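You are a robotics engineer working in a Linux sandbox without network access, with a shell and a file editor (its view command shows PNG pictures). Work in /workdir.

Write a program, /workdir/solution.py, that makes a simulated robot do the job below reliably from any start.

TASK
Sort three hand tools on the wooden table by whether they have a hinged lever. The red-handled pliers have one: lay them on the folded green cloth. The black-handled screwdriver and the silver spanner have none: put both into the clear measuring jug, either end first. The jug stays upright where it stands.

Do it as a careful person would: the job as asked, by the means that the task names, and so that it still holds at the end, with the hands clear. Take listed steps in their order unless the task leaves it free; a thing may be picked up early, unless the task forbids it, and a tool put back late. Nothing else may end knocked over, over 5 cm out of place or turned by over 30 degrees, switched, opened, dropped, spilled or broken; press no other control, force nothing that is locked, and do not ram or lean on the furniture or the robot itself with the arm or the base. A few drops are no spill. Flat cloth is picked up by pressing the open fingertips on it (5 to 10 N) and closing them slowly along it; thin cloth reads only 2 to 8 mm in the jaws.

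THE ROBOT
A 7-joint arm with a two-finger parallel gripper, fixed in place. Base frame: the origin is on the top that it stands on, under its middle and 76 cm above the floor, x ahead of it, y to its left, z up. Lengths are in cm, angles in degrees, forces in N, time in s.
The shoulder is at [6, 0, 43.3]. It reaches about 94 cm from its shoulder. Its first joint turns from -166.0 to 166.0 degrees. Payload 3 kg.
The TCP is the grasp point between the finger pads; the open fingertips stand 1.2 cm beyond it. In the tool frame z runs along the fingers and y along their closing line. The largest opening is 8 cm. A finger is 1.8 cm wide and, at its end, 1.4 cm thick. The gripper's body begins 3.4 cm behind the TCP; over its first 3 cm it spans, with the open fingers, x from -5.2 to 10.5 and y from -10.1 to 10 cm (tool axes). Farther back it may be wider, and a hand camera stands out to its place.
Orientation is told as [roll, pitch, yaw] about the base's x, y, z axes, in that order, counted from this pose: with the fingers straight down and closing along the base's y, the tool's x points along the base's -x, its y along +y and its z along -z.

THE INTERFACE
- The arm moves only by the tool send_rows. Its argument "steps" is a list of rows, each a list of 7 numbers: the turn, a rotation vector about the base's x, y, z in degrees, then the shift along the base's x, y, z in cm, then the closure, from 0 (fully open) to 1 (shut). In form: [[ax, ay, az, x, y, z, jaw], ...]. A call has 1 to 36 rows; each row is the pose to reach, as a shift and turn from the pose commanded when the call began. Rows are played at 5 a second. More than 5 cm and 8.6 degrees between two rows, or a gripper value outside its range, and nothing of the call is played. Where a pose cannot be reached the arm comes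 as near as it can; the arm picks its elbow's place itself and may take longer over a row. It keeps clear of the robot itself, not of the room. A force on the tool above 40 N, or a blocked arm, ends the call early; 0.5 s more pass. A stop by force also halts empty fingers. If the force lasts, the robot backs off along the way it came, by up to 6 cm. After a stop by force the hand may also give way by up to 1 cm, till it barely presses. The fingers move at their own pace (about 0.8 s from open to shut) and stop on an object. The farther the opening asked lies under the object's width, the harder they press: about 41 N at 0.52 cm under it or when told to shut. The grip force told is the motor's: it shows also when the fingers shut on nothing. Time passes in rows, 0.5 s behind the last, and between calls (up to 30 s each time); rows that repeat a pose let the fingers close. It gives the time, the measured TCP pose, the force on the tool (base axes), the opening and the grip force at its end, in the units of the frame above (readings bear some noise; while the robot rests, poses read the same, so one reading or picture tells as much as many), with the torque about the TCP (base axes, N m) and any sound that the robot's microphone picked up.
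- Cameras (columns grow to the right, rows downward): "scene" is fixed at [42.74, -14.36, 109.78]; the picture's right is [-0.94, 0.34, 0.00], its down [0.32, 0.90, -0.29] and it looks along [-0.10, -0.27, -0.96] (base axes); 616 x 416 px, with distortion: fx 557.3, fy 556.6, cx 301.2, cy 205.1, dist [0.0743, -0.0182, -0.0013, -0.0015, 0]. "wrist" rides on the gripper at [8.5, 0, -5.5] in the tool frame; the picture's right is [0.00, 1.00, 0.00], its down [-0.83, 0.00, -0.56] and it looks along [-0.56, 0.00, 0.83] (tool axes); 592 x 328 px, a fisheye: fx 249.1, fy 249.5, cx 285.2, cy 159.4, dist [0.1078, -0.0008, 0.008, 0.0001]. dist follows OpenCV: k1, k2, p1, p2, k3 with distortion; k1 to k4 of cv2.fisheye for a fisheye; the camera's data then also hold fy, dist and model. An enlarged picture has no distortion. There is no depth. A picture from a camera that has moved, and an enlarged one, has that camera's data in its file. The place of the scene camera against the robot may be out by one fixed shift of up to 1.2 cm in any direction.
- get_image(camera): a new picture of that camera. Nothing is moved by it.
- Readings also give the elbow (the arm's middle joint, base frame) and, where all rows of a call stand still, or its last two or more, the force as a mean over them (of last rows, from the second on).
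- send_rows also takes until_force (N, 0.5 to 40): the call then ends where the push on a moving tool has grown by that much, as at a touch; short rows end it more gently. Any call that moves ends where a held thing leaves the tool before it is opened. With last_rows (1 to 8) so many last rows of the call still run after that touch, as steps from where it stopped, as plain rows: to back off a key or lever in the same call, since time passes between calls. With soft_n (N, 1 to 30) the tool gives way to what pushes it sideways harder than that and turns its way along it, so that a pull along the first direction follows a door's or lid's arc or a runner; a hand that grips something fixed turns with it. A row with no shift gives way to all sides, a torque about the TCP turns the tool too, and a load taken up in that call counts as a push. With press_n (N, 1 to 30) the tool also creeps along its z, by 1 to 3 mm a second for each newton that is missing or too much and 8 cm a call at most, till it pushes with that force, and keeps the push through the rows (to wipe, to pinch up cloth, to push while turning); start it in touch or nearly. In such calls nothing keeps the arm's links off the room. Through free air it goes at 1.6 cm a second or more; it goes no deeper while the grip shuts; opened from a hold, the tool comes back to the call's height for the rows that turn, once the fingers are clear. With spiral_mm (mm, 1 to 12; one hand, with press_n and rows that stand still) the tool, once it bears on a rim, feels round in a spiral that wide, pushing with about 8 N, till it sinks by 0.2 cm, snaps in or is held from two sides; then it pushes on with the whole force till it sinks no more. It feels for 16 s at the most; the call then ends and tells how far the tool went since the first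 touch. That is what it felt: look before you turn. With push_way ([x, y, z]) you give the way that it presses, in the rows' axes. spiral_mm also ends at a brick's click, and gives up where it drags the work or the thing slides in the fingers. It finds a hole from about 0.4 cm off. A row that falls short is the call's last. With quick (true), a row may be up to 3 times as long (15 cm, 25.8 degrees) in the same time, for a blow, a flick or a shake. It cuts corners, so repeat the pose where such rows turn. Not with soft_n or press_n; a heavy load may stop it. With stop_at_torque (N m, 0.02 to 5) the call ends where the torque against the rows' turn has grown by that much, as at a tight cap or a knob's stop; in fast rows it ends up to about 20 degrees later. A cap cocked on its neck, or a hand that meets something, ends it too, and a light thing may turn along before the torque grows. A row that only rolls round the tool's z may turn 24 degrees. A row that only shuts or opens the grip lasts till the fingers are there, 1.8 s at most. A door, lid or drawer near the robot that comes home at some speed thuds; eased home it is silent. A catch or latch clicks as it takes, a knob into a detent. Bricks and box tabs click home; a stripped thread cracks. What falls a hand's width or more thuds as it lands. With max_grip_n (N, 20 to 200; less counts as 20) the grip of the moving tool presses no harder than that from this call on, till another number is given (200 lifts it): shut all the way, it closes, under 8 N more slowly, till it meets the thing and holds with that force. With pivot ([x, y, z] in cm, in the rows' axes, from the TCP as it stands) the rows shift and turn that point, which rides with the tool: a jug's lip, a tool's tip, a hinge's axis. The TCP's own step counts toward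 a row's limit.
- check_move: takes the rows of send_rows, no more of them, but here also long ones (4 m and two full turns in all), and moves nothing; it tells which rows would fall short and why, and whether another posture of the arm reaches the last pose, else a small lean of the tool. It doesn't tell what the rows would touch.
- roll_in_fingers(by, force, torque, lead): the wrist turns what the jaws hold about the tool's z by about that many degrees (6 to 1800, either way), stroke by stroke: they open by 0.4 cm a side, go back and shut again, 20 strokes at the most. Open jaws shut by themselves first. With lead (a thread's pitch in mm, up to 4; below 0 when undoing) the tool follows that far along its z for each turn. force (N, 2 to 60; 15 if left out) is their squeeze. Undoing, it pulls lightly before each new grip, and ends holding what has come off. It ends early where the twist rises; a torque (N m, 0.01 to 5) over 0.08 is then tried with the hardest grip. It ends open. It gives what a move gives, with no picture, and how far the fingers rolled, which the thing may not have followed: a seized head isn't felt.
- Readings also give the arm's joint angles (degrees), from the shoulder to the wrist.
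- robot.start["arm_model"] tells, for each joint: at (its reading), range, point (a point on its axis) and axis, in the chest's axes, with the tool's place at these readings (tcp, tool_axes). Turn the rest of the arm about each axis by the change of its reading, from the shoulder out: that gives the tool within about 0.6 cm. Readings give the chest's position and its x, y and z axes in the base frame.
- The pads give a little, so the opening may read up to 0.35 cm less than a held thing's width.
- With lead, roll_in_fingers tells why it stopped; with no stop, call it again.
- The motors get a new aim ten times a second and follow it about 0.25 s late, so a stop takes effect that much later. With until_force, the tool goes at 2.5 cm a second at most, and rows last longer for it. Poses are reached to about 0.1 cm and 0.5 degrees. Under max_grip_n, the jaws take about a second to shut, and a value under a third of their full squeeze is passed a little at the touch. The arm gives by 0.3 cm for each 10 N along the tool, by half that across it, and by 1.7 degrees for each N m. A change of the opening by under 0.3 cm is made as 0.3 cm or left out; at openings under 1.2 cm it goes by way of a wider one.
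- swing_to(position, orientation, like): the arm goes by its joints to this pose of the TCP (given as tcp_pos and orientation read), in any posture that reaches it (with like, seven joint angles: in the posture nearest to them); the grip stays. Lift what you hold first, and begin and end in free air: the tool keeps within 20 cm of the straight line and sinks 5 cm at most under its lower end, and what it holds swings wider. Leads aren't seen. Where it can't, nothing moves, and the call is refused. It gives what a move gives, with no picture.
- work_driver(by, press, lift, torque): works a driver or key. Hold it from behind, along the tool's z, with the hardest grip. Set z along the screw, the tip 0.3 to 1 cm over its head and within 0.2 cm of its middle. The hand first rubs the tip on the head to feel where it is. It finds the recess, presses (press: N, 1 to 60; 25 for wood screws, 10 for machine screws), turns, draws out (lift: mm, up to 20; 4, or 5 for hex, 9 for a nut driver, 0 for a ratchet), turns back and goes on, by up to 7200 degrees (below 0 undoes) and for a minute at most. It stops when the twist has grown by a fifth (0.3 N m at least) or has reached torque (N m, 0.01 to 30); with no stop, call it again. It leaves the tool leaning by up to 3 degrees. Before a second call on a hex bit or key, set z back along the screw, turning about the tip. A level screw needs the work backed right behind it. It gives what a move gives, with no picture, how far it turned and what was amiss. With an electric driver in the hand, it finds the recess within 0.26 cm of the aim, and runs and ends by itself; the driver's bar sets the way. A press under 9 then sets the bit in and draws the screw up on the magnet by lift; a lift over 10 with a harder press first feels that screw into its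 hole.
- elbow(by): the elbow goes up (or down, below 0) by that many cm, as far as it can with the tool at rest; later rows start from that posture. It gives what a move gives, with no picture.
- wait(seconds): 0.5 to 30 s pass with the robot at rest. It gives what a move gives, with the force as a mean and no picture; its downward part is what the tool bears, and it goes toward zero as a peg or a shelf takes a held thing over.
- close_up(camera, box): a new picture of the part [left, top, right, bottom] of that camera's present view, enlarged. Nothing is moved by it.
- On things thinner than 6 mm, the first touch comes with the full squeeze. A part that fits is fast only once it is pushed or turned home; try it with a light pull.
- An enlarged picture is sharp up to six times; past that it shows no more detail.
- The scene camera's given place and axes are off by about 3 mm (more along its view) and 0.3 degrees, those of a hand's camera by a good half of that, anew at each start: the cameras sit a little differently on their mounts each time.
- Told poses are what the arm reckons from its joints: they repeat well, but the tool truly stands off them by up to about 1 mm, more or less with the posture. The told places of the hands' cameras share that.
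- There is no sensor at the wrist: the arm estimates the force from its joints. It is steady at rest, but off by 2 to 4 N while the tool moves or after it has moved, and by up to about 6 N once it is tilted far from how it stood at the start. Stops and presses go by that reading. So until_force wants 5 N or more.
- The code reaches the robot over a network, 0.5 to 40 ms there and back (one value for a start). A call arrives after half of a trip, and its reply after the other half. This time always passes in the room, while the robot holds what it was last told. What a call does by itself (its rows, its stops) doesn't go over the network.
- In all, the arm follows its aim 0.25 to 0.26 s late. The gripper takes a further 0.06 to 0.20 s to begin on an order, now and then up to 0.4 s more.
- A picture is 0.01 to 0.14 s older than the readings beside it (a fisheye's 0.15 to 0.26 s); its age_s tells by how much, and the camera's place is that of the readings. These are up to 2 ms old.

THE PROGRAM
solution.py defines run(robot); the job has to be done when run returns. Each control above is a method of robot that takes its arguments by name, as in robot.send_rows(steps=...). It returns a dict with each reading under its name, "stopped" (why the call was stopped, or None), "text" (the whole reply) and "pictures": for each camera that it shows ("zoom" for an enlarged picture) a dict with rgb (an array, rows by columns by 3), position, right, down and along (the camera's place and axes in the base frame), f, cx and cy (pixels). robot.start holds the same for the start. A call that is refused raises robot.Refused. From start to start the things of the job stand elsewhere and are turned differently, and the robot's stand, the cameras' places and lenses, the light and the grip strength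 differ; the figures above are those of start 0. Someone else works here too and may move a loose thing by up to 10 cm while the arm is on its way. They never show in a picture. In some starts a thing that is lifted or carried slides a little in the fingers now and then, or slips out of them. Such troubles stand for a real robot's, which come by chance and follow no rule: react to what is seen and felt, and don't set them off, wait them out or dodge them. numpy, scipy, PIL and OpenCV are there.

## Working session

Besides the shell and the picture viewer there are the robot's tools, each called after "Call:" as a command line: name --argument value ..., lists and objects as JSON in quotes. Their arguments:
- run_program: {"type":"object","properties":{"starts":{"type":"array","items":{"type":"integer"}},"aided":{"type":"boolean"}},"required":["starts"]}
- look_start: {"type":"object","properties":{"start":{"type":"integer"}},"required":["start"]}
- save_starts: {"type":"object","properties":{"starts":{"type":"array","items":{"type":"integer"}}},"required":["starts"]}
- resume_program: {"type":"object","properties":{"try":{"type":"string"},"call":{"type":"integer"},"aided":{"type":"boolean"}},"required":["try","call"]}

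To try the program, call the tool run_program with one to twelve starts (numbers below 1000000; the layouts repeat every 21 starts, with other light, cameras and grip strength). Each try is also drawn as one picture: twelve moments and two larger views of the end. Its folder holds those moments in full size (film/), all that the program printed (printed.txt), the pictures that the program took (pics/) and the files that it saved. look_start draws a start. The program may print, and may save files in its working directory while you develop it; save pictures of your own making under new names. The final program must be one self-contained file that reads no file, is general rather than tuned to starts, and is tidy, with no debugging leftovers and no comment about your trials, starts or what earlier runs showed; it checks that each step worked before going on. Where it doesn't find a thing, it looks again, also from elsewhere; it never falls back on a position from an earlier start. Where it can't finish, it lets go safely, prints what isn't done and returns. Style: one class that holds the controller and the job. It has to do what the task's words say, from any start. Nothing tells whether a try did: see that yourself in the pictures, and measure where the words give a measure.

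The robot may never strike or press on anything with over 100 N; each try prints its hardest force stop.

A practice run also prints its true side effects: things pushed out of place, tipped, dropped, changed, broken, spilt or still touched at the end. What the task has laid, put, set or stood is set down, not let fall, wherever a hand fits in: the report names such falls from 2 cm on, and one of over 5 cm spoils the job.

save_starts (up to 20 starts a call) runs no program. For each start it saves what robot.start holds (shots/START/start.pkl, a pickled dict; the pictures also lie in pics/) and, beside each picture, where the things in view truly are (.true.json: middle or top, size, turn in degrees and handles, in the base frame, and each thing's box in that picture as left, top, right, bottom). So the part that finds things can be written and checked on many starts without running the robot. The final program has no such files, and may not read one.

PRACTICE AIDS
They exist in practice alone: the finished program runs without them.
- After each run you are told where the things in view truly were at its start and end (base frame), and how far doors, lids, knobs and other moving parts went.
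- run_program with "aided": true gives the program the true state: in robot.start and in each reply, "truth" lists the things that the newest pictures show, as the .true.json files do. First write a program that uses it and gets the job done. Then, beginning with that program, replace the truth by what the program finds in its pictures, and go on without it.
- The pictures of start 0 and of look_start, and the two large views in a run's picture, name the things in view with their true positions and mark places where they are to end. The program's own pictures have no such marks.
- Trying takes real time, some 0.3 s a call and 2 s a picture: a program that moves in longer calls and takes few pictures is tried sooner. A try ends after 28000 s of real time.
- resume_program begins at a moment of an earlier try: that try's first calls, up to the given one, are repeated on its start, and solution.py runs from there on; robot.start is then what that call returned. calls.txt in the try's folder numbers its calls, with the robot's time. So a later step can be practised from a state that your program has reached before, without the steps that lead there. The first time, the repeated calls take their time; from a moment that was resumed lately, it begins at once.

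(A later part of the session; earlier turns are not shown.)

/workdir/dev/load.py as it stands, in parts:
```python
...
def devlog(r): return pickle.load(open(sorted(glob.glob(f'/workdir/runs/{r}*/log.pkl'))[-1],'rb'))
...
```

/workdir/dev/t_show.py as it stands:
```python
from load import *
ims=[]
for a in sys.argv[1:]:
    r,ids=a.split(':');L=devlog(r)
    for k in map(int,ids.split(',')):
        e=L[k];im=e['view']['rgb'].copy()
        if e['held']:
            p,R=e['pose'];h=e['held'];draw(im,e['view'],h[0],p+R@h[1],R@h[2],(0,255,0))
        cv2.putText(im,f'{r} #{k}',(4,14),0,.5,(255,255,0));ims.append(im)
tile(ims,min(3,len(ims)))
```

```bash
cd /workdir; for r in 13 9; do sed -n '11,60p' runs/011_start$r/dev.txt | grep -v "survey\|lift\|still\|^ *File\|^ *[a-z~]"; echo; done; cd dev; python3 t_show.py 011_start13:22,23,25,39,40,42
```

```text
   60 plan pliers flat -> 10 
   67   confirm pliers #17 True [ 0.12 -0.01  0.58]
   73   open 0.0 gap 4.8 [41.  40.   1.6]
   73 take pliers -> True 
   93   open 7.5 gap 7.5 [26.  20.4  3.7]
   95 lay_on_cloth -> True 
   95 plan spanner upright -> 0 
   95 plan spanner flat -> 20 
  103   confirm spanner #21 False [ -0.08  -0.21 177.78]
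  103 take spanner -> False 
  108   spot spanner #23 True [0.25 0.22 0.5 ]
  114 plan spanner upright -> 6 
  127   confirm spanner #26 True [-0.02 -0.02 -0.87]
  133   open 0.0 gap 1.82 [58.6 35.1  1.6]
  133 take spanner -> True 
  137   travel FAILED [ 21.  44.  16. 106. 115.   8.  36.] to [ 49.  35.  -3.  93.  78.  25. -96.]
  137   travel FAILED [ 21.  44.  16. 106. 115.   8.  36.] to [  41.   37.    2.   88.   68.   39. -100.]
  137   travel FAILED [ 21.  44.  16. 106. 115.   8.  36.] to [  39.   42.    1.   79.   61.   55. -104.]
  137   travel FAILED [ 21.  44.  16. 106. 115.   8.  36.] to [  43.   31.    2.   99.   93.   26. -113.]
  137   travel FAILED [ 21.  44.  16. 106. 115.   8.  36.] to [  37.   34.    3.   94.   78.   42. -112.]
  137   travel FAILED [ 21.  44.  16. 106. 115.   8.  36.] to [  36.   51.    1.   63.   54.   72. -106.]
  149 untwist -> None 
  162   open 4.7 gap 4.62 [59.2 57.2 18. ]
  172 stand_in_jug -> True 
  172 plan screwdriver upright -> 8 
  172   travel FAILED [  49.   31.    2.   95.  -28.   34. -127.] to [ 64.  39.   2. 115. 112.  21.  40.]
  172   travel FAILED [  49.   31.    2.   95.  -28.   34. -127.] to [ 65.  40.   2. 114. 111.  20.  41.]
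  172   travel FAILED [  49.   31.    2.   95.  -28.   34. -127.] to [ 60.  40.   5. 114. 118.  23.  31.]
  172   travel FAILED [  49.   31.    2.   95.  -28.   34. -127.] to [ 67.  40.   1. 113.  99.  15.  54.]
  172   travel FAILED [  49.   31.    2.   95.  -28.   34. -127.] to [ 64.  39.   2. 115. 112.  21.  40.]
  172   travel FAILED [  49.   31.    2.   95.  -28.   34. -127.] to [ 65.  40.   2. 114. 111.  20.  41.]
  182 untwist -> None 
  192   confirm screwdriver #32 True [-0.06  0.05  0.65]
  198   open 0.0 gap 3.07 [31.  54.5  1.6]
  198 take screwdriver -> True 
  221   open 5.7 gap 5.66 [59.4 58.1 18.8]
  229 stand_in_jug -> True 
  229 end ['pliers', 'screwdriver', 'spanner']

   66 plan pliers flat -> 6 
   72   confirm pliers #17 True [0.06 0.07 0.12]
   79   open 0.0 gap 4.79 [68.6  8.   1.5]
   79 take pliers -> True 
  100   open 7.5 gap 7.48 [29.6 -5.3  3.6]
  103 lay_on_cloth -> True 
  103 plan spanner upright -> 6 
  103   travel FAILED [  10.   10.  -26.  166. -132.   11.   -5.] to [  1.  50.  -3.  93. 136.   3.  46.]
  103   travel FAILED [  10.   10.  -26.  166. -132.   11.   -5.] to [  2.  49.  -7.  95. 151.   9.  31.]
  108   travel other [  10.   10.  -26.  166. -132.   11.   -5.] to [ -34.   54.   20.   98. -102.    3. -103.] got [ -11.   54.   -4.   85. -132.  -13.  -56.]
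  109   confirm spanner #21 True [ 0.03 -0.04 -0.09]
  115   open 0.0 gap 1.85 [73.2 -7.8  1.6]
  115 take spanner -> True 
  119   travel FAILED [ -11.   54.   -4.   85. -133.  -12.  -55.] to [  4.  54.   1.  64. -85.  30.  99.]
  122   FOLLOW short stopped in row 11: the held thing left the tool; the commanded pose is now the measured one [76.  -6.8 14.6] goal [93.9  0.3 34. ] F [-3.2, -1.3, -3.5] ['reach', 'travel', 'travel']
  122   travel FAILED [ -11.   54.   -4.   85. -133.  -12.  -55.] to [ -1.  54.  -1.  64.  84.  29. -99.]
  123 Traceback (most recent call last):
TypeError: list indices must be integers or slices, not NoneType

  123 end ['pliers']
Traceback (most recent call last):
  File "/workdir/dev/t_show.py", line 6, in <module>
    e=L[k];im=e['view']['rgb'].copy()
      ~^^^
IndexError: list index out of range
```

View /workdir/runs/011_start9/film.png

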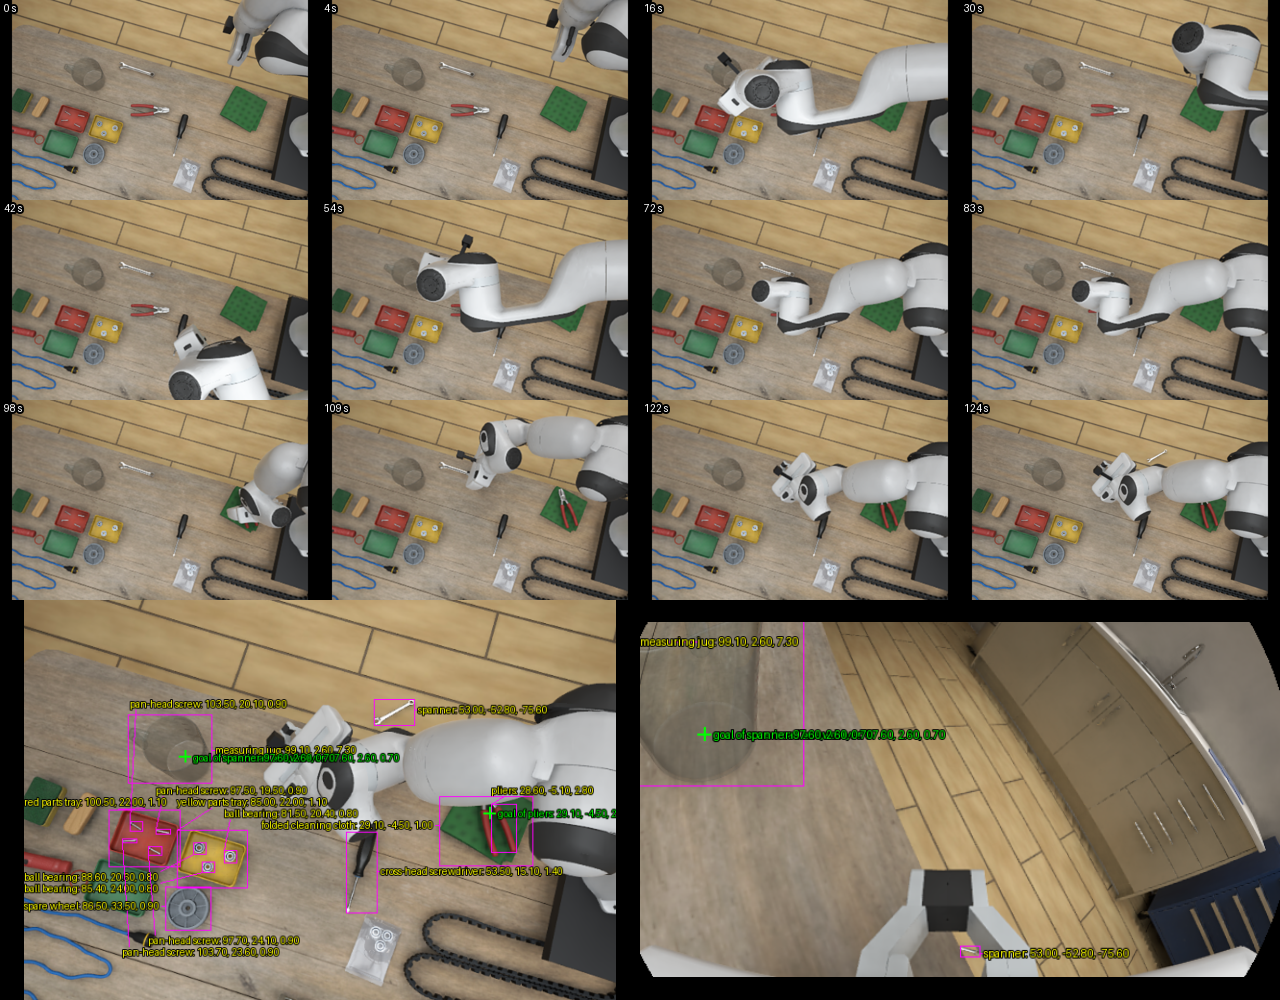

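```bash
cd /workdir/dev; python3 - <<'E'
from load import *
for r in ('011_start13','011_start9'):
    for k,e in enumerate(devlog(r)):
        if k>17: print(k,e['camera'][0],e['stack'][-2],e['held'] and e['held'][0],end=' | ')
    print()
E
python3 t_show.py 011_start9:21,22 011_start13:27,28,30,33,34,35,36; tail -12 ../runs/011_start9/calls.txt | cut -c1-200
```

```text
18 w <genexpr> pliers | 19 w g pliers | 20 s run None | 21 w g None | 22 s run None | 23 w g None | 24 w take_stock None | 25 w take_stock None | 26 w g None | 27 w <genexpr> spanner | 28 w g spanner | 29 s g spanner | 30 w g None | 31 s run None | 32 w g None | 33 w <genexpr> screwdriver | 34 w g screwdriver | 35 s g screwdriver | 36 w g None | 
18 w <genexpr> pliers | 19 w g pliers | 20 s run None | 21 w g None | 22 w <genexpr> spanner | 23 w g spanner | 24 s g spanner | 
86 115.2 s send_rows
87 117.9 s send_rows
88 119.0 s wait
89 119.0 s get_image
90 119.2 s check_move
91 119.4 s check_move
92 119.5 s check_move
93 119.6 s check_move
94 122.4 s send_rows
95 123.4 s wait
96 123.4 s get_image
97 123.5 s get_image
```

View /workdir/dev/v.png

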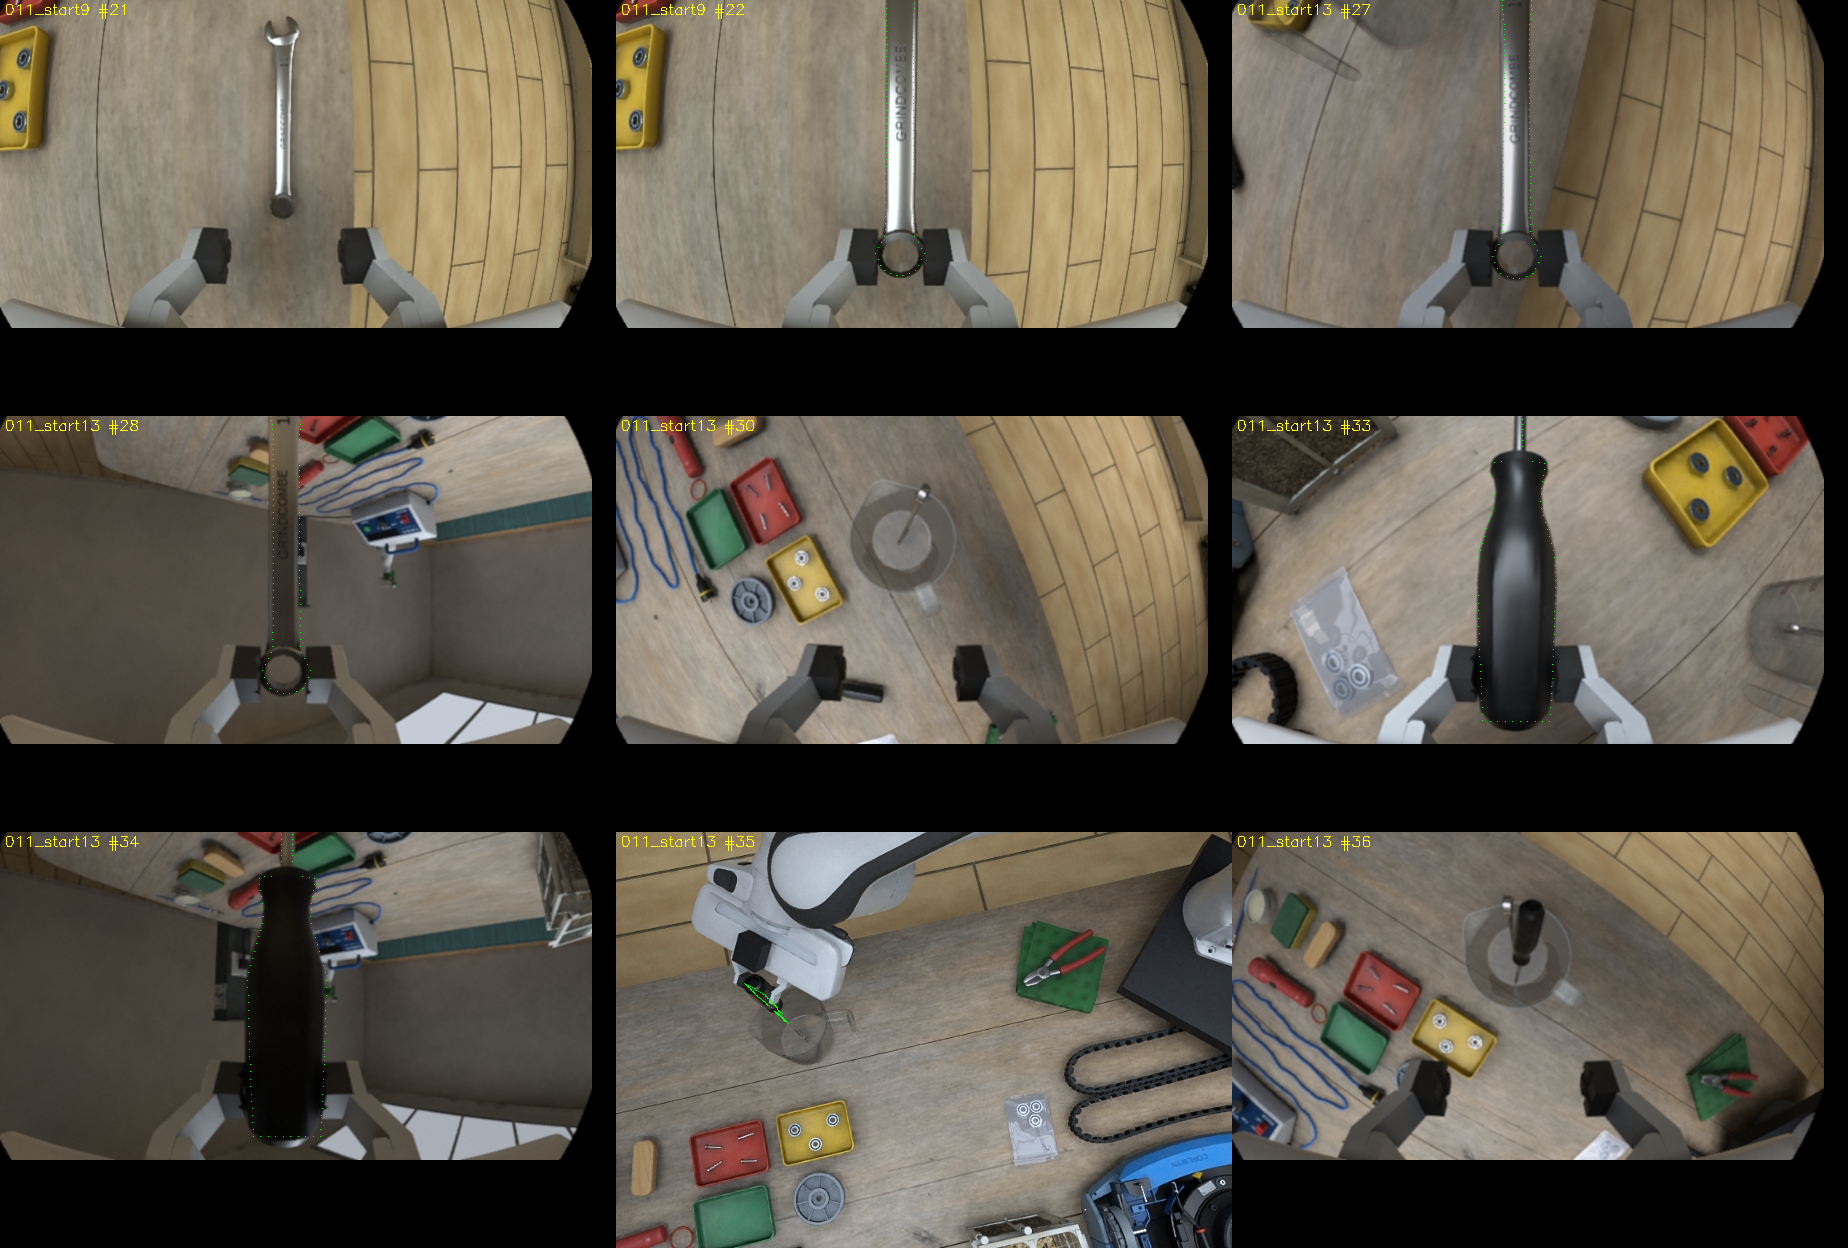

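```bash
cd /workdir; ls; ls dev dev/src runs; cat dev/build.sh; cat dev/src/10_head.py
```

```text
dev
pics
runs
shots
solution.py
start0
dev:
build.sh
common.py
load.py
m0.png
m12.png
m18.png
m6.png
montage.py
p_collect.py
p_dev.py
p_reach.py
probe_lib.py
src
t_al.py
t_close.py
t_crop.py
t_dbg.py
t_det.py
t_det0.py
t_detw.py
t_handle.py
t_jug.py
t_lay.py
t_map.py
t_plan.py
t_shape.py
t_show.py
t_stereo.py
t_tone.py
t_wood.py
v.png
v2.png

dev/src:
10_head.py
20_vision.py
25_detect.py
30_class.py
40_plan.py
50_job.py

runs:
003_start0
004_start0
005_start0
006_start0
006_start21
007_start9
008_start15
008_start2
008_start20
008_start4
009_start13
010_start13
010_start19
010_start9
011_start13
011_start9
#!/bin/bash
cd /workdir; cat dev/src/*.py "$@" > solution.py; python3 -m py_compile solution.py && wc -l solution.py; rm -rf __pycache__
"""Lay the pliers on the green cloth; put the spanner and the screwdriver into the jug.

Lengths are in cm and angles in degrees. A thing's pose is (x, y, yaw) on the table, a hand pose
is a position and a rotation matrix whose columns are the tool's axes, all in the base frame.
"""
import itertools
from collections import namedtuple

import cv2
import numpy as np
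from scipy import ndimage
from scipy.spatial.transform import Rotation

UP = np.array([0.0, 0.0, 1.0])
FINGERS_DOWN = np.diag([-1.0, 1.0, -1.0])
MAX_OPENING = 8.0
LOOK_HEIGHT = 10.0
TOUCH = 8.0

# The hand as boxes (low corner, high corner) in the tool frame; fingers from their pad's face.
HAND_BOXES = [((-2.1, -10.2, -10.5), (2.1, 10.2, -3.4)), ((-5.2, -1.7, -11.0), (-2.1, 1.7, -4.6)),
              ((7.5, -1.5, -8.4), (9.6, 1.5, -4.8)), ((9.6, -1.5, -7.8), (11.0, 1.5, -6.2)),
              ((2.1, -0.6, -10.0), (7.5, 0.6, -7.0)),
              ((-4.5, -4.5, -18.0), (4.5, 4.5, -10.5)), ((0.0, -9.0, -15.5), (8.5, 0.0, -11.0))]
FINGER_BOXES = [((-0.9, 0.0, -0.8), (0.9, 1.4, 1.2)), ((-1.05, 0.4, -3.4), (1.05, 2.6, -0.8))]
# The robot's stand (plate, post) as boxes in the base frame.
STAND_BOXES = [((-20.0, -13.2, 6.0), (15.2, 21.7, 10.0)), ((-19.0, 13.0, 10.0), (-13.0, 19.0, 150.0))]

JUG_HEIGHT, JUG_RIM, JUG_FOOT, JUG_FLOOR = 14.5, 5.95, 5.0, 0.4
JUG_SPOUT, JUG_HANDLE, JUG_HANDLE_TOP = 7.3, 10.1, 13.6
# Half length, half width and height of the things that lie flat.
SIZES = {"pliers": (8.6, 2.55, 1.6), "screwdriver": (9.45, 1.55, 2.75),
         "spanner": (8.65, 1.45, 0.9), "cloth": (8.05, 8.4, 2.1)}

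# How a surface differs from the table: weights on brightness, red/green and green/blue.
RED, GREEN, BLACK, STEEL = (0, 2.5, 0), (0, -3.0, 0), (-2.0, 0, 0), (0, -10.0, -10.0)
# The parts of each thing: look, height and the left half of the outline, with the outside on
# its left. A thing's x axis points to the pliers' nose, the driver's tip, the spanner's open end.
OUTLINES = {
    "pliers": [(RED, 1.0, [(1.5, 0.75), (-2, 1.25), (-5, 1.48), (-8.6, 1.5), (-8.6, 2.55), (-5, 2.68),
                           (-2, 2.47), (1.5, 2.15), (1.5, 0.75)]),
               (STEEL, 1.0, [(3.2, 1.2), (6.8, 1.2), (8.6, 0.6), (8.6, 0)])],
    "screwdriver": [(BLACK, 1.5, [(-9.45, 0), (-9.45, 1.35), (-3, 1.55), (-0.6, 0.95), (1.3, 1.2), (1.3, 0.5)]),
                    (STEEL, 1.4, [(2, 0.25), (9.2, 0.25)])],
    "spanner": [(STEEL, 0.7, [(-8.65, 0), (-8.35, 0.73), (-7.6, 1.03), (-6.7, 0.58), (-2, 0.55)]),
                (STEEL, 0.5, [(-2, 0.55), (3, 0.62), (5.9, 0.85)]),
                (STEEL, 0.5, [(5.9, 0.85), (6.6, 1.35), (7.4, 1.47), (8.4, 1.0)])],
    "cloth": [(GREEN, 1.5, [(-8, 0), (-8, 8.2), (8, 8.2), (8, 0)])]}

# A point of each thing that shows the look of its first part.
ANCHORS = {"pliers": (-4, 2, 0), "screwdriver": (-5, 0, 0), "spanner": (0, 0, 0), "cloth": (0, 0, 0)}
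TOOLS = ("pliers", "spanner", "screwdriver")

# Grips across a tool as (x, y, width there, cost): near its balance point to carry it "flat", at
# one end to hold it "upright", and wherever the fingers can get at it to "slide" it on the table.
GRIPS = {
    "flat": {"pliers": [(0.6, 0, 4.9, 0.0), (-1.2, 0, 5.1, 0.5), (-3.0, 0, 5.3, 1.2)],
             "screwdriver": [(-4.0, 0, 3.1, 0.0), (-6.0, 0, 3.1, 0.3), (-8.0, 0, 3.0, 0.9)],
             "spanner": [(0.3, 0, 1.2, 0.0), (-1.0, 0, 1.15, 0.8), (1.6, 0, 1.25, 0.8)]},
    "upright": {"screwdriver": [(-6.6, 0, 3.1, 0.0), (-7.6, 0, 3.1, 0.2)],
                "spanner": [(-7.6, 0, 2.05, 0.0)]},
    "slide": {"pliers": [(6.0, 0, 2.4, 0.0), (-7.0, 0, 5.2, 0.0), (-7.0, 2.05, 1.2, 0.5), (-7.0, -2.05, 1.2, 0.5)],
              "screwdriver": [(-8.0, 0, 3.0, 0.0), (-4.0, 0, 3.1, 0.0), (0.0, 0, 2.1, 0.2), (4.0, 0, 0.55, 0.5),
                              (7.5, 0, 0.55, 0.7)],
              "spanner": [(-7.6, 0, 2.05, 0.0), (-4.0, 0, 1.15, 0.0), (4.0, 0, 1.4, 0.0), (7.2, 0, 2.9, 0.2)]}}
# The score from which a thing counts as seen.
SURE = {"pliers": 0.62, "screwdriver": 0.6, "spanner": 0.58, "cloth": 0.5, "jug": 0.55}

# The grid on which the clutter is mapped: its low corner and its cells of 1 cm.
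GRID_LOW, GRID_SHAPE = np.array([-30.0, -110.0, 0.0]), (150, 220, 48)

# A tool in the hand: its frame in the hand's, its width in the grip, and the opening that frees it.
Hold = namedtuple("Hold", "name position axes width opening")
# A hand pose at the work, the points through which the TCP leaves it, and the posture at the last.
Move = namedtuple("Move", "cost position axes way joints")


def unit(v):
    v = np.asarray(v, float)
    return v / (np.linalg.norm(v, axis=-1, keepdims=True) + 1e-12)


def heading(yaw):
    """The level unit vector(s) at a yaw."""
    a = np.radians(yaw)
    return np.stack([np.cos(a), np.sin(a), np.zeros_like(a)], -1)


def bearing(v):
    return np.degrees(np.arctan2(v[..., 1], v[..., 0]))


def wrap(angle, period=360.0):
    return (angle + period / 2) % period - period / 2


def turn(axis, angle):
    """Rotation matrices about an axis, one for each angle."""
    vectors = np.radians(np.asarray(angle, float))[..., None] * np.asarray(axis, float)
    return Rotation.from_rotvec(vectors.reshape(-1, 3)).as_matrix().reshape(vectors.shape + (3,))


def aim(yaw, tilt):
    """Hand axes with the camera behind the fingers as seen along yaw, the fingers tilted ahead."""
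    return turn(UP, yaw) @ turn([0, -1, 0], tilt) @ FINGERS_DOWN


def placed(points, position, axes):
    """Local points (m, 3) in the base frame, for any stack of frames."""
    return points @ np.swapaxes(axes, -1, -2) + np.asarray(position)[..., None, :]


def frame_of(pose):
    """Position and axes of poses (..., 3) on the table."""
    pose = np.asarray(pose, float)
    return pose * [1, 1, 0], turn(UP, pose[..., 2])


def combinations(*values):
    """One flat array for each list of values, so that every combination occurs once."""
    return [a.ravel() for a in np.meshgrid(*values, indexing="ij")]


def box_skin(low, high, spacing):
    ticks = [np.linspace(a, b, int(np.ceil((b - a) / spacing)) + 1) for a, b in zip(low, high)]
    points = np.stack(combinations(*ticks), -1)
    return points[(np.isclose(points, low) | np.isclose(points, high)).any(1)]


def box_distance(points, low, high):
    """Distance of points from a box; below zero inside it."""
    beyond = [np.maximum(a - values, values - b) for a, b, values in zip(low, high, np.moveaxis(points, -1, 0))]
    return np.sqrt(sum(np.maximum(part, 0) ** 2 for part in beyond)) + np.minimum(np.max(beyond, 0), 0)


def tool_points(name):
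    length, width, height = SIZES[name]
    return box_skin((-length, -width, 0), (length, width, height), 2.0)


def hand_boxes(opening):
    boxes = list(HAND_BOXES)
    for (x0, y0, z0), (x1, y1, z1) in FINGER_BOXES:
        boxes.append(((x0, y0 + opening / 2, z0), (x1, y1 + opening / 2, z1)))
        boxes.append(((x0, -y1 - opening / 2, z0), (x1, -y0 - opening / 2, z1)))
    return boxes


def hand_points(opening, spacing=2.0):
    return np.vstack([box_skin(low, high, spacing) for low, high in hand_boxes(opening)])


def project(view, points):
    """Pixel places (..., 2) of points in a picture; far outside for those that it cannot show."""
    offsets = np.float32(points - view["position"])
    x, y, z = np.tensordot(np.float32([view["right"], view["down"], view["along"]]), offsets, (1, -1))
    k = [float(value) for value in view.get("dist", ())]
    if view.get("model") == "fisheye":
        r = np.hypot(x, y) + 1e-9
        t = np.arctan2(r, z)
        gain = t * np.polyval(np.float32([*k[3::-1], 1.0]), t * t) / r
        a, b, shown = x * gain, y * gain, t < 1.0
    else:
        a, b = x / np.maximum(z, 1e-3), y / np.maximum(z, 1e-3)
        r2 = a * a + b * b
        shown = r2 < 3.0
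        if k:
            r2 = np.minimum(r2, 3.0)
            gain = 1 + r2 * (k[0] + r2 * (k[1] + r2 * k[4]))
            a, b = (a * gain + 2 * k[2] * a * b + k[3] * (r2 + 2 * a * a),
                    b * gain + 2 * k[3] * a * b + k[2] * (r2 + 2 * b * b))
    pixels = np.stack([view["cx"] + view["f"] * a, view["cy"] + view.get("fy", view["f"]) * b], -1)
    return np.where(shown[..., None], pixels, -1000.0).astype(np.float32)
```

```bash
cd /workdir; cat dev/src/20_vision.py dev/src/25_detect.py
```

```text
def sample(image, pixels):
    """An image's values at pixel places (..., 2); NaN outside of it."""
    flat = pixels.reshape(-1, 2)
    rows = np.resize(flat, (len(flat) // 1024 + 1, 1024, 2))
    values = cv2.remap(image, rows, None, cv2.INTER_LINEAR, borderValue=(np.nan,) * 4)
    return values.reshape(-1, *image.shape[2:])[:len(flat)].reshape(pixels.shape[:-1] + image.shape[2:])


def table_grid(centre, reach, step):
    """Points on the table (rows along y, columns along x) within a square round a centre."""
    ticks = np.arange(-reach, reach + step / 2, step)
    x, y = np.meshgrid(centre[0] + ticks, centre[1] + ticks)
    return np.stack([x, y, np.zeros_like(x)], -1)


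def along_rays(view, ground, height):
    """Where the rays from a camera to points of the table's plane pass a height."""
    return ground + (view["position"] - ground) * (np.asarray(height)[..., None] / view["position"][2])


def surface_heights(views, ground, step):
    """The height at which each ray of the first view meets something, by a plane sweep.

    The floor reads as below zero; NaN stands where the views do not overlap.
    """
    levels = np.concatenate([[-76.0], np.arange(0, 0.6 * views[0]["position"][2])])
    window = int(2.2 / step) | 1
    first = sample(views[0]["colour"], project(views[0], ground))
    exposures = [np.nanmedian(sample(view["colour"], project(view, ground)) - first) for view in views[1:]]
    costs = []
    for level in levels:
        points = along_rays(views[0], ground, level)
        total, weight = 0.0, 0.0
        for view, exposure in zip(views[1:], exposures):
            change = sample(view["colour"], project(view, points)) - first - exposure
            shown = np.isfinite(change[..., 0]).astype(np.float32)
            change = np.nan_to_num(change).astype(np.float32)
            drift = np.clip(cv2.blur(change, (2 * window + 1,) * 2), -0.08, 0.08)
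            total = total + np.minimum(np.abs(change - drift).mean(-1), 0.25) * shown
            weight = weight + shown
        share = cv2.blur(weight, (window, window))
        near = cv2.blur(total, (window, window)) / (share + 1e-6)
        wide = cv2.blur(total, (3 * window,) * 2) / (cv2.blur(weight, (3 * window,) * 2) + 1e-6)
        costs.append(np.where(share > 0.8, (near + 0.25 * wide + 0.006) * (1.4 - 0.2 * share), np.nan))
    costs = np.array(costs)
    known = np.isfinite(costs[1])
    handicap = np.where(levels < 0, 1.15, 1 + 0.06 * np.minimum(levels, 4) + 0.015 * levels)
    heights = levels[(np.nan_to_num(costs, nan=9.0) * handicap[:, None, None]).argmin(0)]
    return np.where(known, ndimage.median_filter(heights, window), np.nan)


def tones(colour):
    """Log colours as brightness, red against green and green against blue, less those of the table.

    The table has the commonest of the greyish-brown tones.
    """
    tone = colour @ np.array([[0.3, 1, 0], [0.5, -1, 1], [0.2, 0, -1]], np.float32)
    table, some = np.array([4.95, 0.09, 0.125], np.float32), tone[::2, ::2].reshape(-1, 3)
    for spread in ((0.55, 0.11, 0.11), (0.4, 0.07, 0.08)):
        near = some[(np.abs(some - table) < spread).all(-1)]
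        table = np.median(near, axis=0) if len(near) else table
    return tone - table


def wooden(tone):
    """Where a picture shows the smooth table or the yellower floor."""
    shown = np.isfinite(tone[..., 0])
    change = np.nan_to_num(tone)
    light, red, yellow = np.moveaxis(cv2.GaussianBlur(change, (0, 0), 0.8), -1, 0)
    white = light - 2 * red - 2 * yellow > 0.4
    coloured = ((light < -0.45) | (yellow < -0.09) | (yellow > 0.5)
                | (np.abs(red - 0.25 * np.maximum(yellow, 0)) > 0.085))
    levels = np.uint8(np.clip(128 + 100 * change[..., 0], 0, 255))
    speckled = cv2.blur(np.float32(cv2.absdiff(levels, cv2.medianBlur(levels, 9)) > 7), (11, 11)) > 0.4
    other = cv2.morphologyEx(np.uint8(coloured | speckled), cv2.MORPH_OPEN, np.ones((3, 3)))
    other = cv2.morphologyEx(other | white, cv2.MORPH_CLOSE, np.ones((9, 9))) > 0
    labels, _ = ndimage.label(~other & shown)
    return (labels > 0) & (np.bincount(labels.ravel())[labels] > 2500)


def outline(corners, height, spacing):
    """Points along a half outline and its mirror image, with their outward normals."""
    corners = np.array(corners, float)
    marks = np.concatenate([[0], np.cumsum(np.linalg.norm(np.diff(corners, axis=0), axis=1))])
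    count = int(np.ceil(marks[-1] / spacing))
    places = (np.arange(count) + 0.5) / count * marks[-1]
    points = np.stack([np.interp(places, marks, corners[:, 0]), np.interp(places, marks, corners[:, 1]),
                       np.full(count, height)], -1)
    normals = unit(np.diff(corners, axis=0))[np.searchsorted(marks, places) - 1] @ [[0, 1, 0], [-1, 0, 0]]
    return np.vstack([points, points * [1, -1, 1]]), np.vstack([normals, normals * [1, -1, 1]])


def tone_at(view, points):
    return sample(view["tone"], project(view, points))


def shown_mean(values):
    """The mean along the last axis; what is not shown counts a little against it."""
    shown = np.isfinite(values)
    return np.nansum(values, -1) / (0.75 * shown.sum(-1) + 0.25 * shown.shape[-1])


def bell(*deviations):
    """Near one while all scaled deviations are under about a half, and near zero from one on."""
    return np.exp(-sum(np.square(np.square(deviation)) for deviation in deviations))


def table_likeness(tone):
    """One for the table, shaded or not, and nearly so for the floor beside it; else toward zero."""
    light, red, yellow = np.moveaxis(tone, -1, 0)
    floor = np.clip(yellow, 0, 0.4)
    return bell((light + 0.05) / 0.55, (red - 0.25 * floor) / 0.09, (yellow - floor) / 0.1) * (1 - floor / 2)


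def match(view, name, positions, axes, margin, spacing, partly=False):
    """How well a thing's outline shows in a picture, up to 1, for a stack of frames.

    With `partly`, parts that are out of view do not count against it.
    """
    scores = []
    for look, height, corners in OUTLINES[name]:
        points, normals = outline(corners, height, spacing)
        depth = np.minimum(margin, np.minimum(np.abs(points[:, 1:2]) + normals[:, :1] ** 2, 0.6))
        inside = tone_at(view, placed(points - depth * normals, positions, axes))
        outside = tone_at(view, placed(points + margin * normals, positions, axes))
        light, red, yellow = np.moveaxis(inside, -1, 0)
        contrast = (inside - outside) @ np.float32(look)
        if look == STEEL:
            contrast = (contrast + 1.5 * np.abs(light - outside[..., 0])) * bell(np.minimum(light, 0) / 0.7)
        edges = np.tanh(contrast)
        if look in (STEEL, BLACK):
            edges *= bell((red + 0.06) / 0.18, (yellow + 0.08) / 0.2)
        if name in ("spanner", "screwdriver"):
            edges *= table_likeness(outside)
        if not partly or np.isfinite(edges).mean() > 0.5:
            scores.append(shown_mean(edges))
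    scores = scores or [np.zeros(len(positions))]
    score = (np.mean(scores, 0) + np.min(scores, 0)) / 2
    if name == "spanner":
        # Cables and rails look alike, but go on past its ends.
        beyond = np.stack(combinations([-11.5, -10.5, -9.6, 9.6, 10.5, 11.5], [-0.7, 0, 0.7], [0.0]), -1)
        bare = np.nan_to_num(table_likeness(tone_at(view, placed(beyond, positions, axes))), nan=0.8)
        score *= 0.4 + 0.6 * np.minimum(bare[..., :9].mean(-1), bare[..., 9:].mean(-1))
    return score


def jug_match(view, poses, margin, count=48):
    """How well the silhouette of the jug, a little darker than what lies behind it, shows."""
    camera = view["position"]
    normals = heading(np.arange(count) * 360 / count)
    feet = poses[:, None] * [1, 1, 0] + JUG_FOOT * normals
    rims = poses[:, None] * [1, 1, 0] + JUG_RIM * normals + JUG_HEIGHT * UP
    rims = camera + (rims - camera) * camera[2] / (camera[2] - JUG_HEIGHT)
    points = np.where(((rims - feet) * normals).sum(-1, keepdims=True) > 0, rims, feet)
    # The straight sides between the foot's arc and the rim's.
    jumps = np.roll(points, -1, 1) - points
    sides = np.argsort(np.linalg.norm(jumps, axis=-1), 1)[:, -2:].repeat(count // 12, 1)
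    rows = np.arange(len(poses))[:, None]
    parts = np.tile((np.arange(count // 12) + 0.5) / (count // 12), 2)[:, None]
    points = np.concatenate([points, points[rows, sides] + parts * jumps[rows, sides]], 1)
    normals = np.concatenate([np.broadcast_to(normals, feet.shape), np.cross(unit(jumps[rows, sides]), UP)], 1)
    steps = tone_at(view, points - margin * normals) - tone_at(view, points + margin * normals)
    darker = np.tanh(-steps[..., 0] / 0.1) * np.exp(-(steps[..., 0] / 0.6) ** 2 - (steps[..., 1:] ** 2).sum(-1) / 0.04)
    return shown_mean(darker)


def pose_score(view, name, poses, margin, spacing=0.8, partly=False):
    if name == "jug":
        return jug_match(view, poses, margin, 12 * int(4 / spacing))
    return match(view, name, *frame_of(poses), margin, spacing, partly)


def climb(score, start, strides, rounds):
    """A local maximum of a function of stacked vectors, by ever finer grids round the best."""
    best = np.array(start, float)
    offsets = np.stack(combinations(*[[0, -1, -0.5, 0.5, 1] if s else [0] for s in strides]), -1) * strides
    for done in range(rounds):
        trials = best + offsets * 0.55 ** done
        values = score(trials)
        best = trials[values.argmax()]
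    return best, values.max()


def candidates(view, name, centre, reach):
    """The likeliest poses of a thing within a square round a centre, as (score, pose), best first."""
    step = {"jug": 1.0, "cloth": 1.0}.get(name, 0.4)
    ground = table_grid(centre, reach, step)
    if name == "jug":
        poses = ground[np.isfinite(tone_at(view, ground)[..., 0])]
    else:
        look, height, _ = OUTLINES[name][0]
        tone = cv2.GaussianBlur(np.nan_to_num(tone_at(view, ground + height * UP)), (0, 0), 0.7)
        feature = tone @ look
        size = 25 if name == "cloth" else 13
        peaks = cv2.morphologyEx(feature, cv2.MORPH_TOPHAT, np.ones((size, size))) > 0.45
        if name in ("spanner", "screwdriver"):
            peaks &= cv2.blur(table_likeness(tone), (19, 19)) > 0.3
        if name == "spanner":
            peaks &= (ndimage.rank_filter(feature, -4, 3) <= feature) & (tone[..., 0] > -0.7)
        else:
            peaks &= np.indices(peaks.shape).sum(0) % 2 == 0
        yaws = np.arange(0, 180, 10) if name == "cloth" else np.arange(0, 360, 6)
        poses = ground[peaks][:, None] - turn(UP, yaws) @ ANCHORS[name] + yaws[:, None] * UP
        poses = poses.reshape(-1, 3)
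    if not len(poses):
        return []
    for spacing, keep in ((2.0, 600), (0.8, 100)):
        scores = np.concatenate([pose_score(view, name, part, 0.8, spacing)
                                 for part in np.array_split(poses, len(poses) // 5000 + 1)])
        poses = poses[np.argsort(-scores)[:keep]]
    found = []
    while len(poses) and len(found) < 4:
        strides = [0.8, 0.8, 0 if name == "jug" else 5]
        pose, score = climb(lambda trials: pose_score(view, name, trials, 0.6), poses[0], strides, 3)
        found.append((score, pose))
        poses = poses[(np.linalg.norm((poses - pose)[:, :2], axis=1) > 3)
                      | (np.abs(wrap((poses - pose)[:, 2])) > 90) & (name in TOOLS)][1:]
    return sorted(found, key=lambda entry: -entry[0])


def handle_yaw(views, pose):
    """The direction of the jug's handle, a darker and greyer bar by the rim; None if in doubt."""
    yaws = np.arange(0, 360, 4)
    frames = frame_of(pose * [1, 1, 0] + yaws[:, None] * UP)
    inside = np.stack(combinations(np.arange(6.8, 9.4, 0.5), [-0.55, 0.55], [13.0]), -1)
    outside = np.vstack([inside * [1, 3.1, 1], [[10.9, -0.5, 13], [10.9, 0.5, 13]] * 2])
    inside = np.vstack([inside, inside[-2:], inside[-2:]])
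    steps = np.array([tone_at(view, placed(inside, *frames)) - tone_at(view, placed(outside, *frames))
                      for view in views])
    edges = np.tanh(steps @ [-8, -15, -15]) * bell(steps[..., 0] / 0.4, *np.moveaxis(steps[..., 1:] / 0.15, -1, 0))
    scores = shown_mean(edges).mean(0)
    best = yaws[scores.argmax()]
    rival = scores[np.abs(wrap(yaws - best)) > 25].max()
    return best if scores.max() > max(0.35, 1.4 * rival) else None


def fit_edges(view, name, frames, strides):
    """Fit a tool's edges closely, where they show; `frames` gives its frames for stacked changes.

    Gives the best change and how clearly the edges along the tool and those across it then show.
    """
    parts = [outline(corners, height, 0.3) for _, height, corners in OUTLINES[name]]
    if name == "spanner":
        parts.append(outline(heading(np.arange(0, 181, 20))[:, :2] * 0.68 - [7.6, 0], 0.9, 0.2))
    points, normals = map(np.vstack, zip(*parts))
    change = np.zeros(len(strides))
    start = frames(change[None])
    shown = np.isfinite(tone_at(view, placed(points + 0.4 * normals, *start))[0, :, 0])
    if shown.sum() < 25:
        return change, 0.0
    points, normals = points[shown], normals[shown]
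    pixel = np.linalg.norm(placed(points, *start)[0] - view["position"], axis=1, keepdims=True) / view["f"]
    weights = normals[:, :2] ** 2 / (np.sum(normals[:, :2] ** 2, 0) + 1)

    def strengths(changes, margin):
        frame, reach = frames(changes), normals * np.maximum(margin, 1.3 * pixel)
        steps = tone_at(view, placed(points - reach, *frame)) - tone_at(view, placed(points + reach, *frame))
        return np.nan_to_num(np.tanh(np.linalg.norm(steps * [3, 8, 8], axis=-1)), nan=0.3) @ weights

    for margin, part in ((0.3, 1.0), (0.15, 0.4), (0.0, 0.15)):
        change = climb(lambda trials: strengths(trials, margin) @ [0.6, 1], change, np.multiply(strides, part), 2)[0]
    return change, strengths(change[None], 0.15).min()


def sharpen(view, name, pose):
    """A thing's pose on the table made exact, and how clearly it shows there."""
    if name in ("jug", "cloth"):
        return climb(lambda trials: pose_score(view, name, trials, 0.4, 0.4), pose, [0.4, 0.4, 2 * (name == "cloth")], 3)
    fits = []
    for start in (pose, pose + [0, 0, 180])[:1 + (name == "spanner")]:
        change, strength = fit_edges(view, name, lambda changes: frame_of(start + changes), [0.6, 0.6, 3.0])
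        fits.append((start + change, strength))
    return max(fits, key=lambda fit: fit[1])


def is_near(pose, other, distance, angle):
    return (other is not None and np.linalg.norm((pose - other)[:2]) < distance
            and abs(wrap(pose[2] - other[2])) < angle)
```

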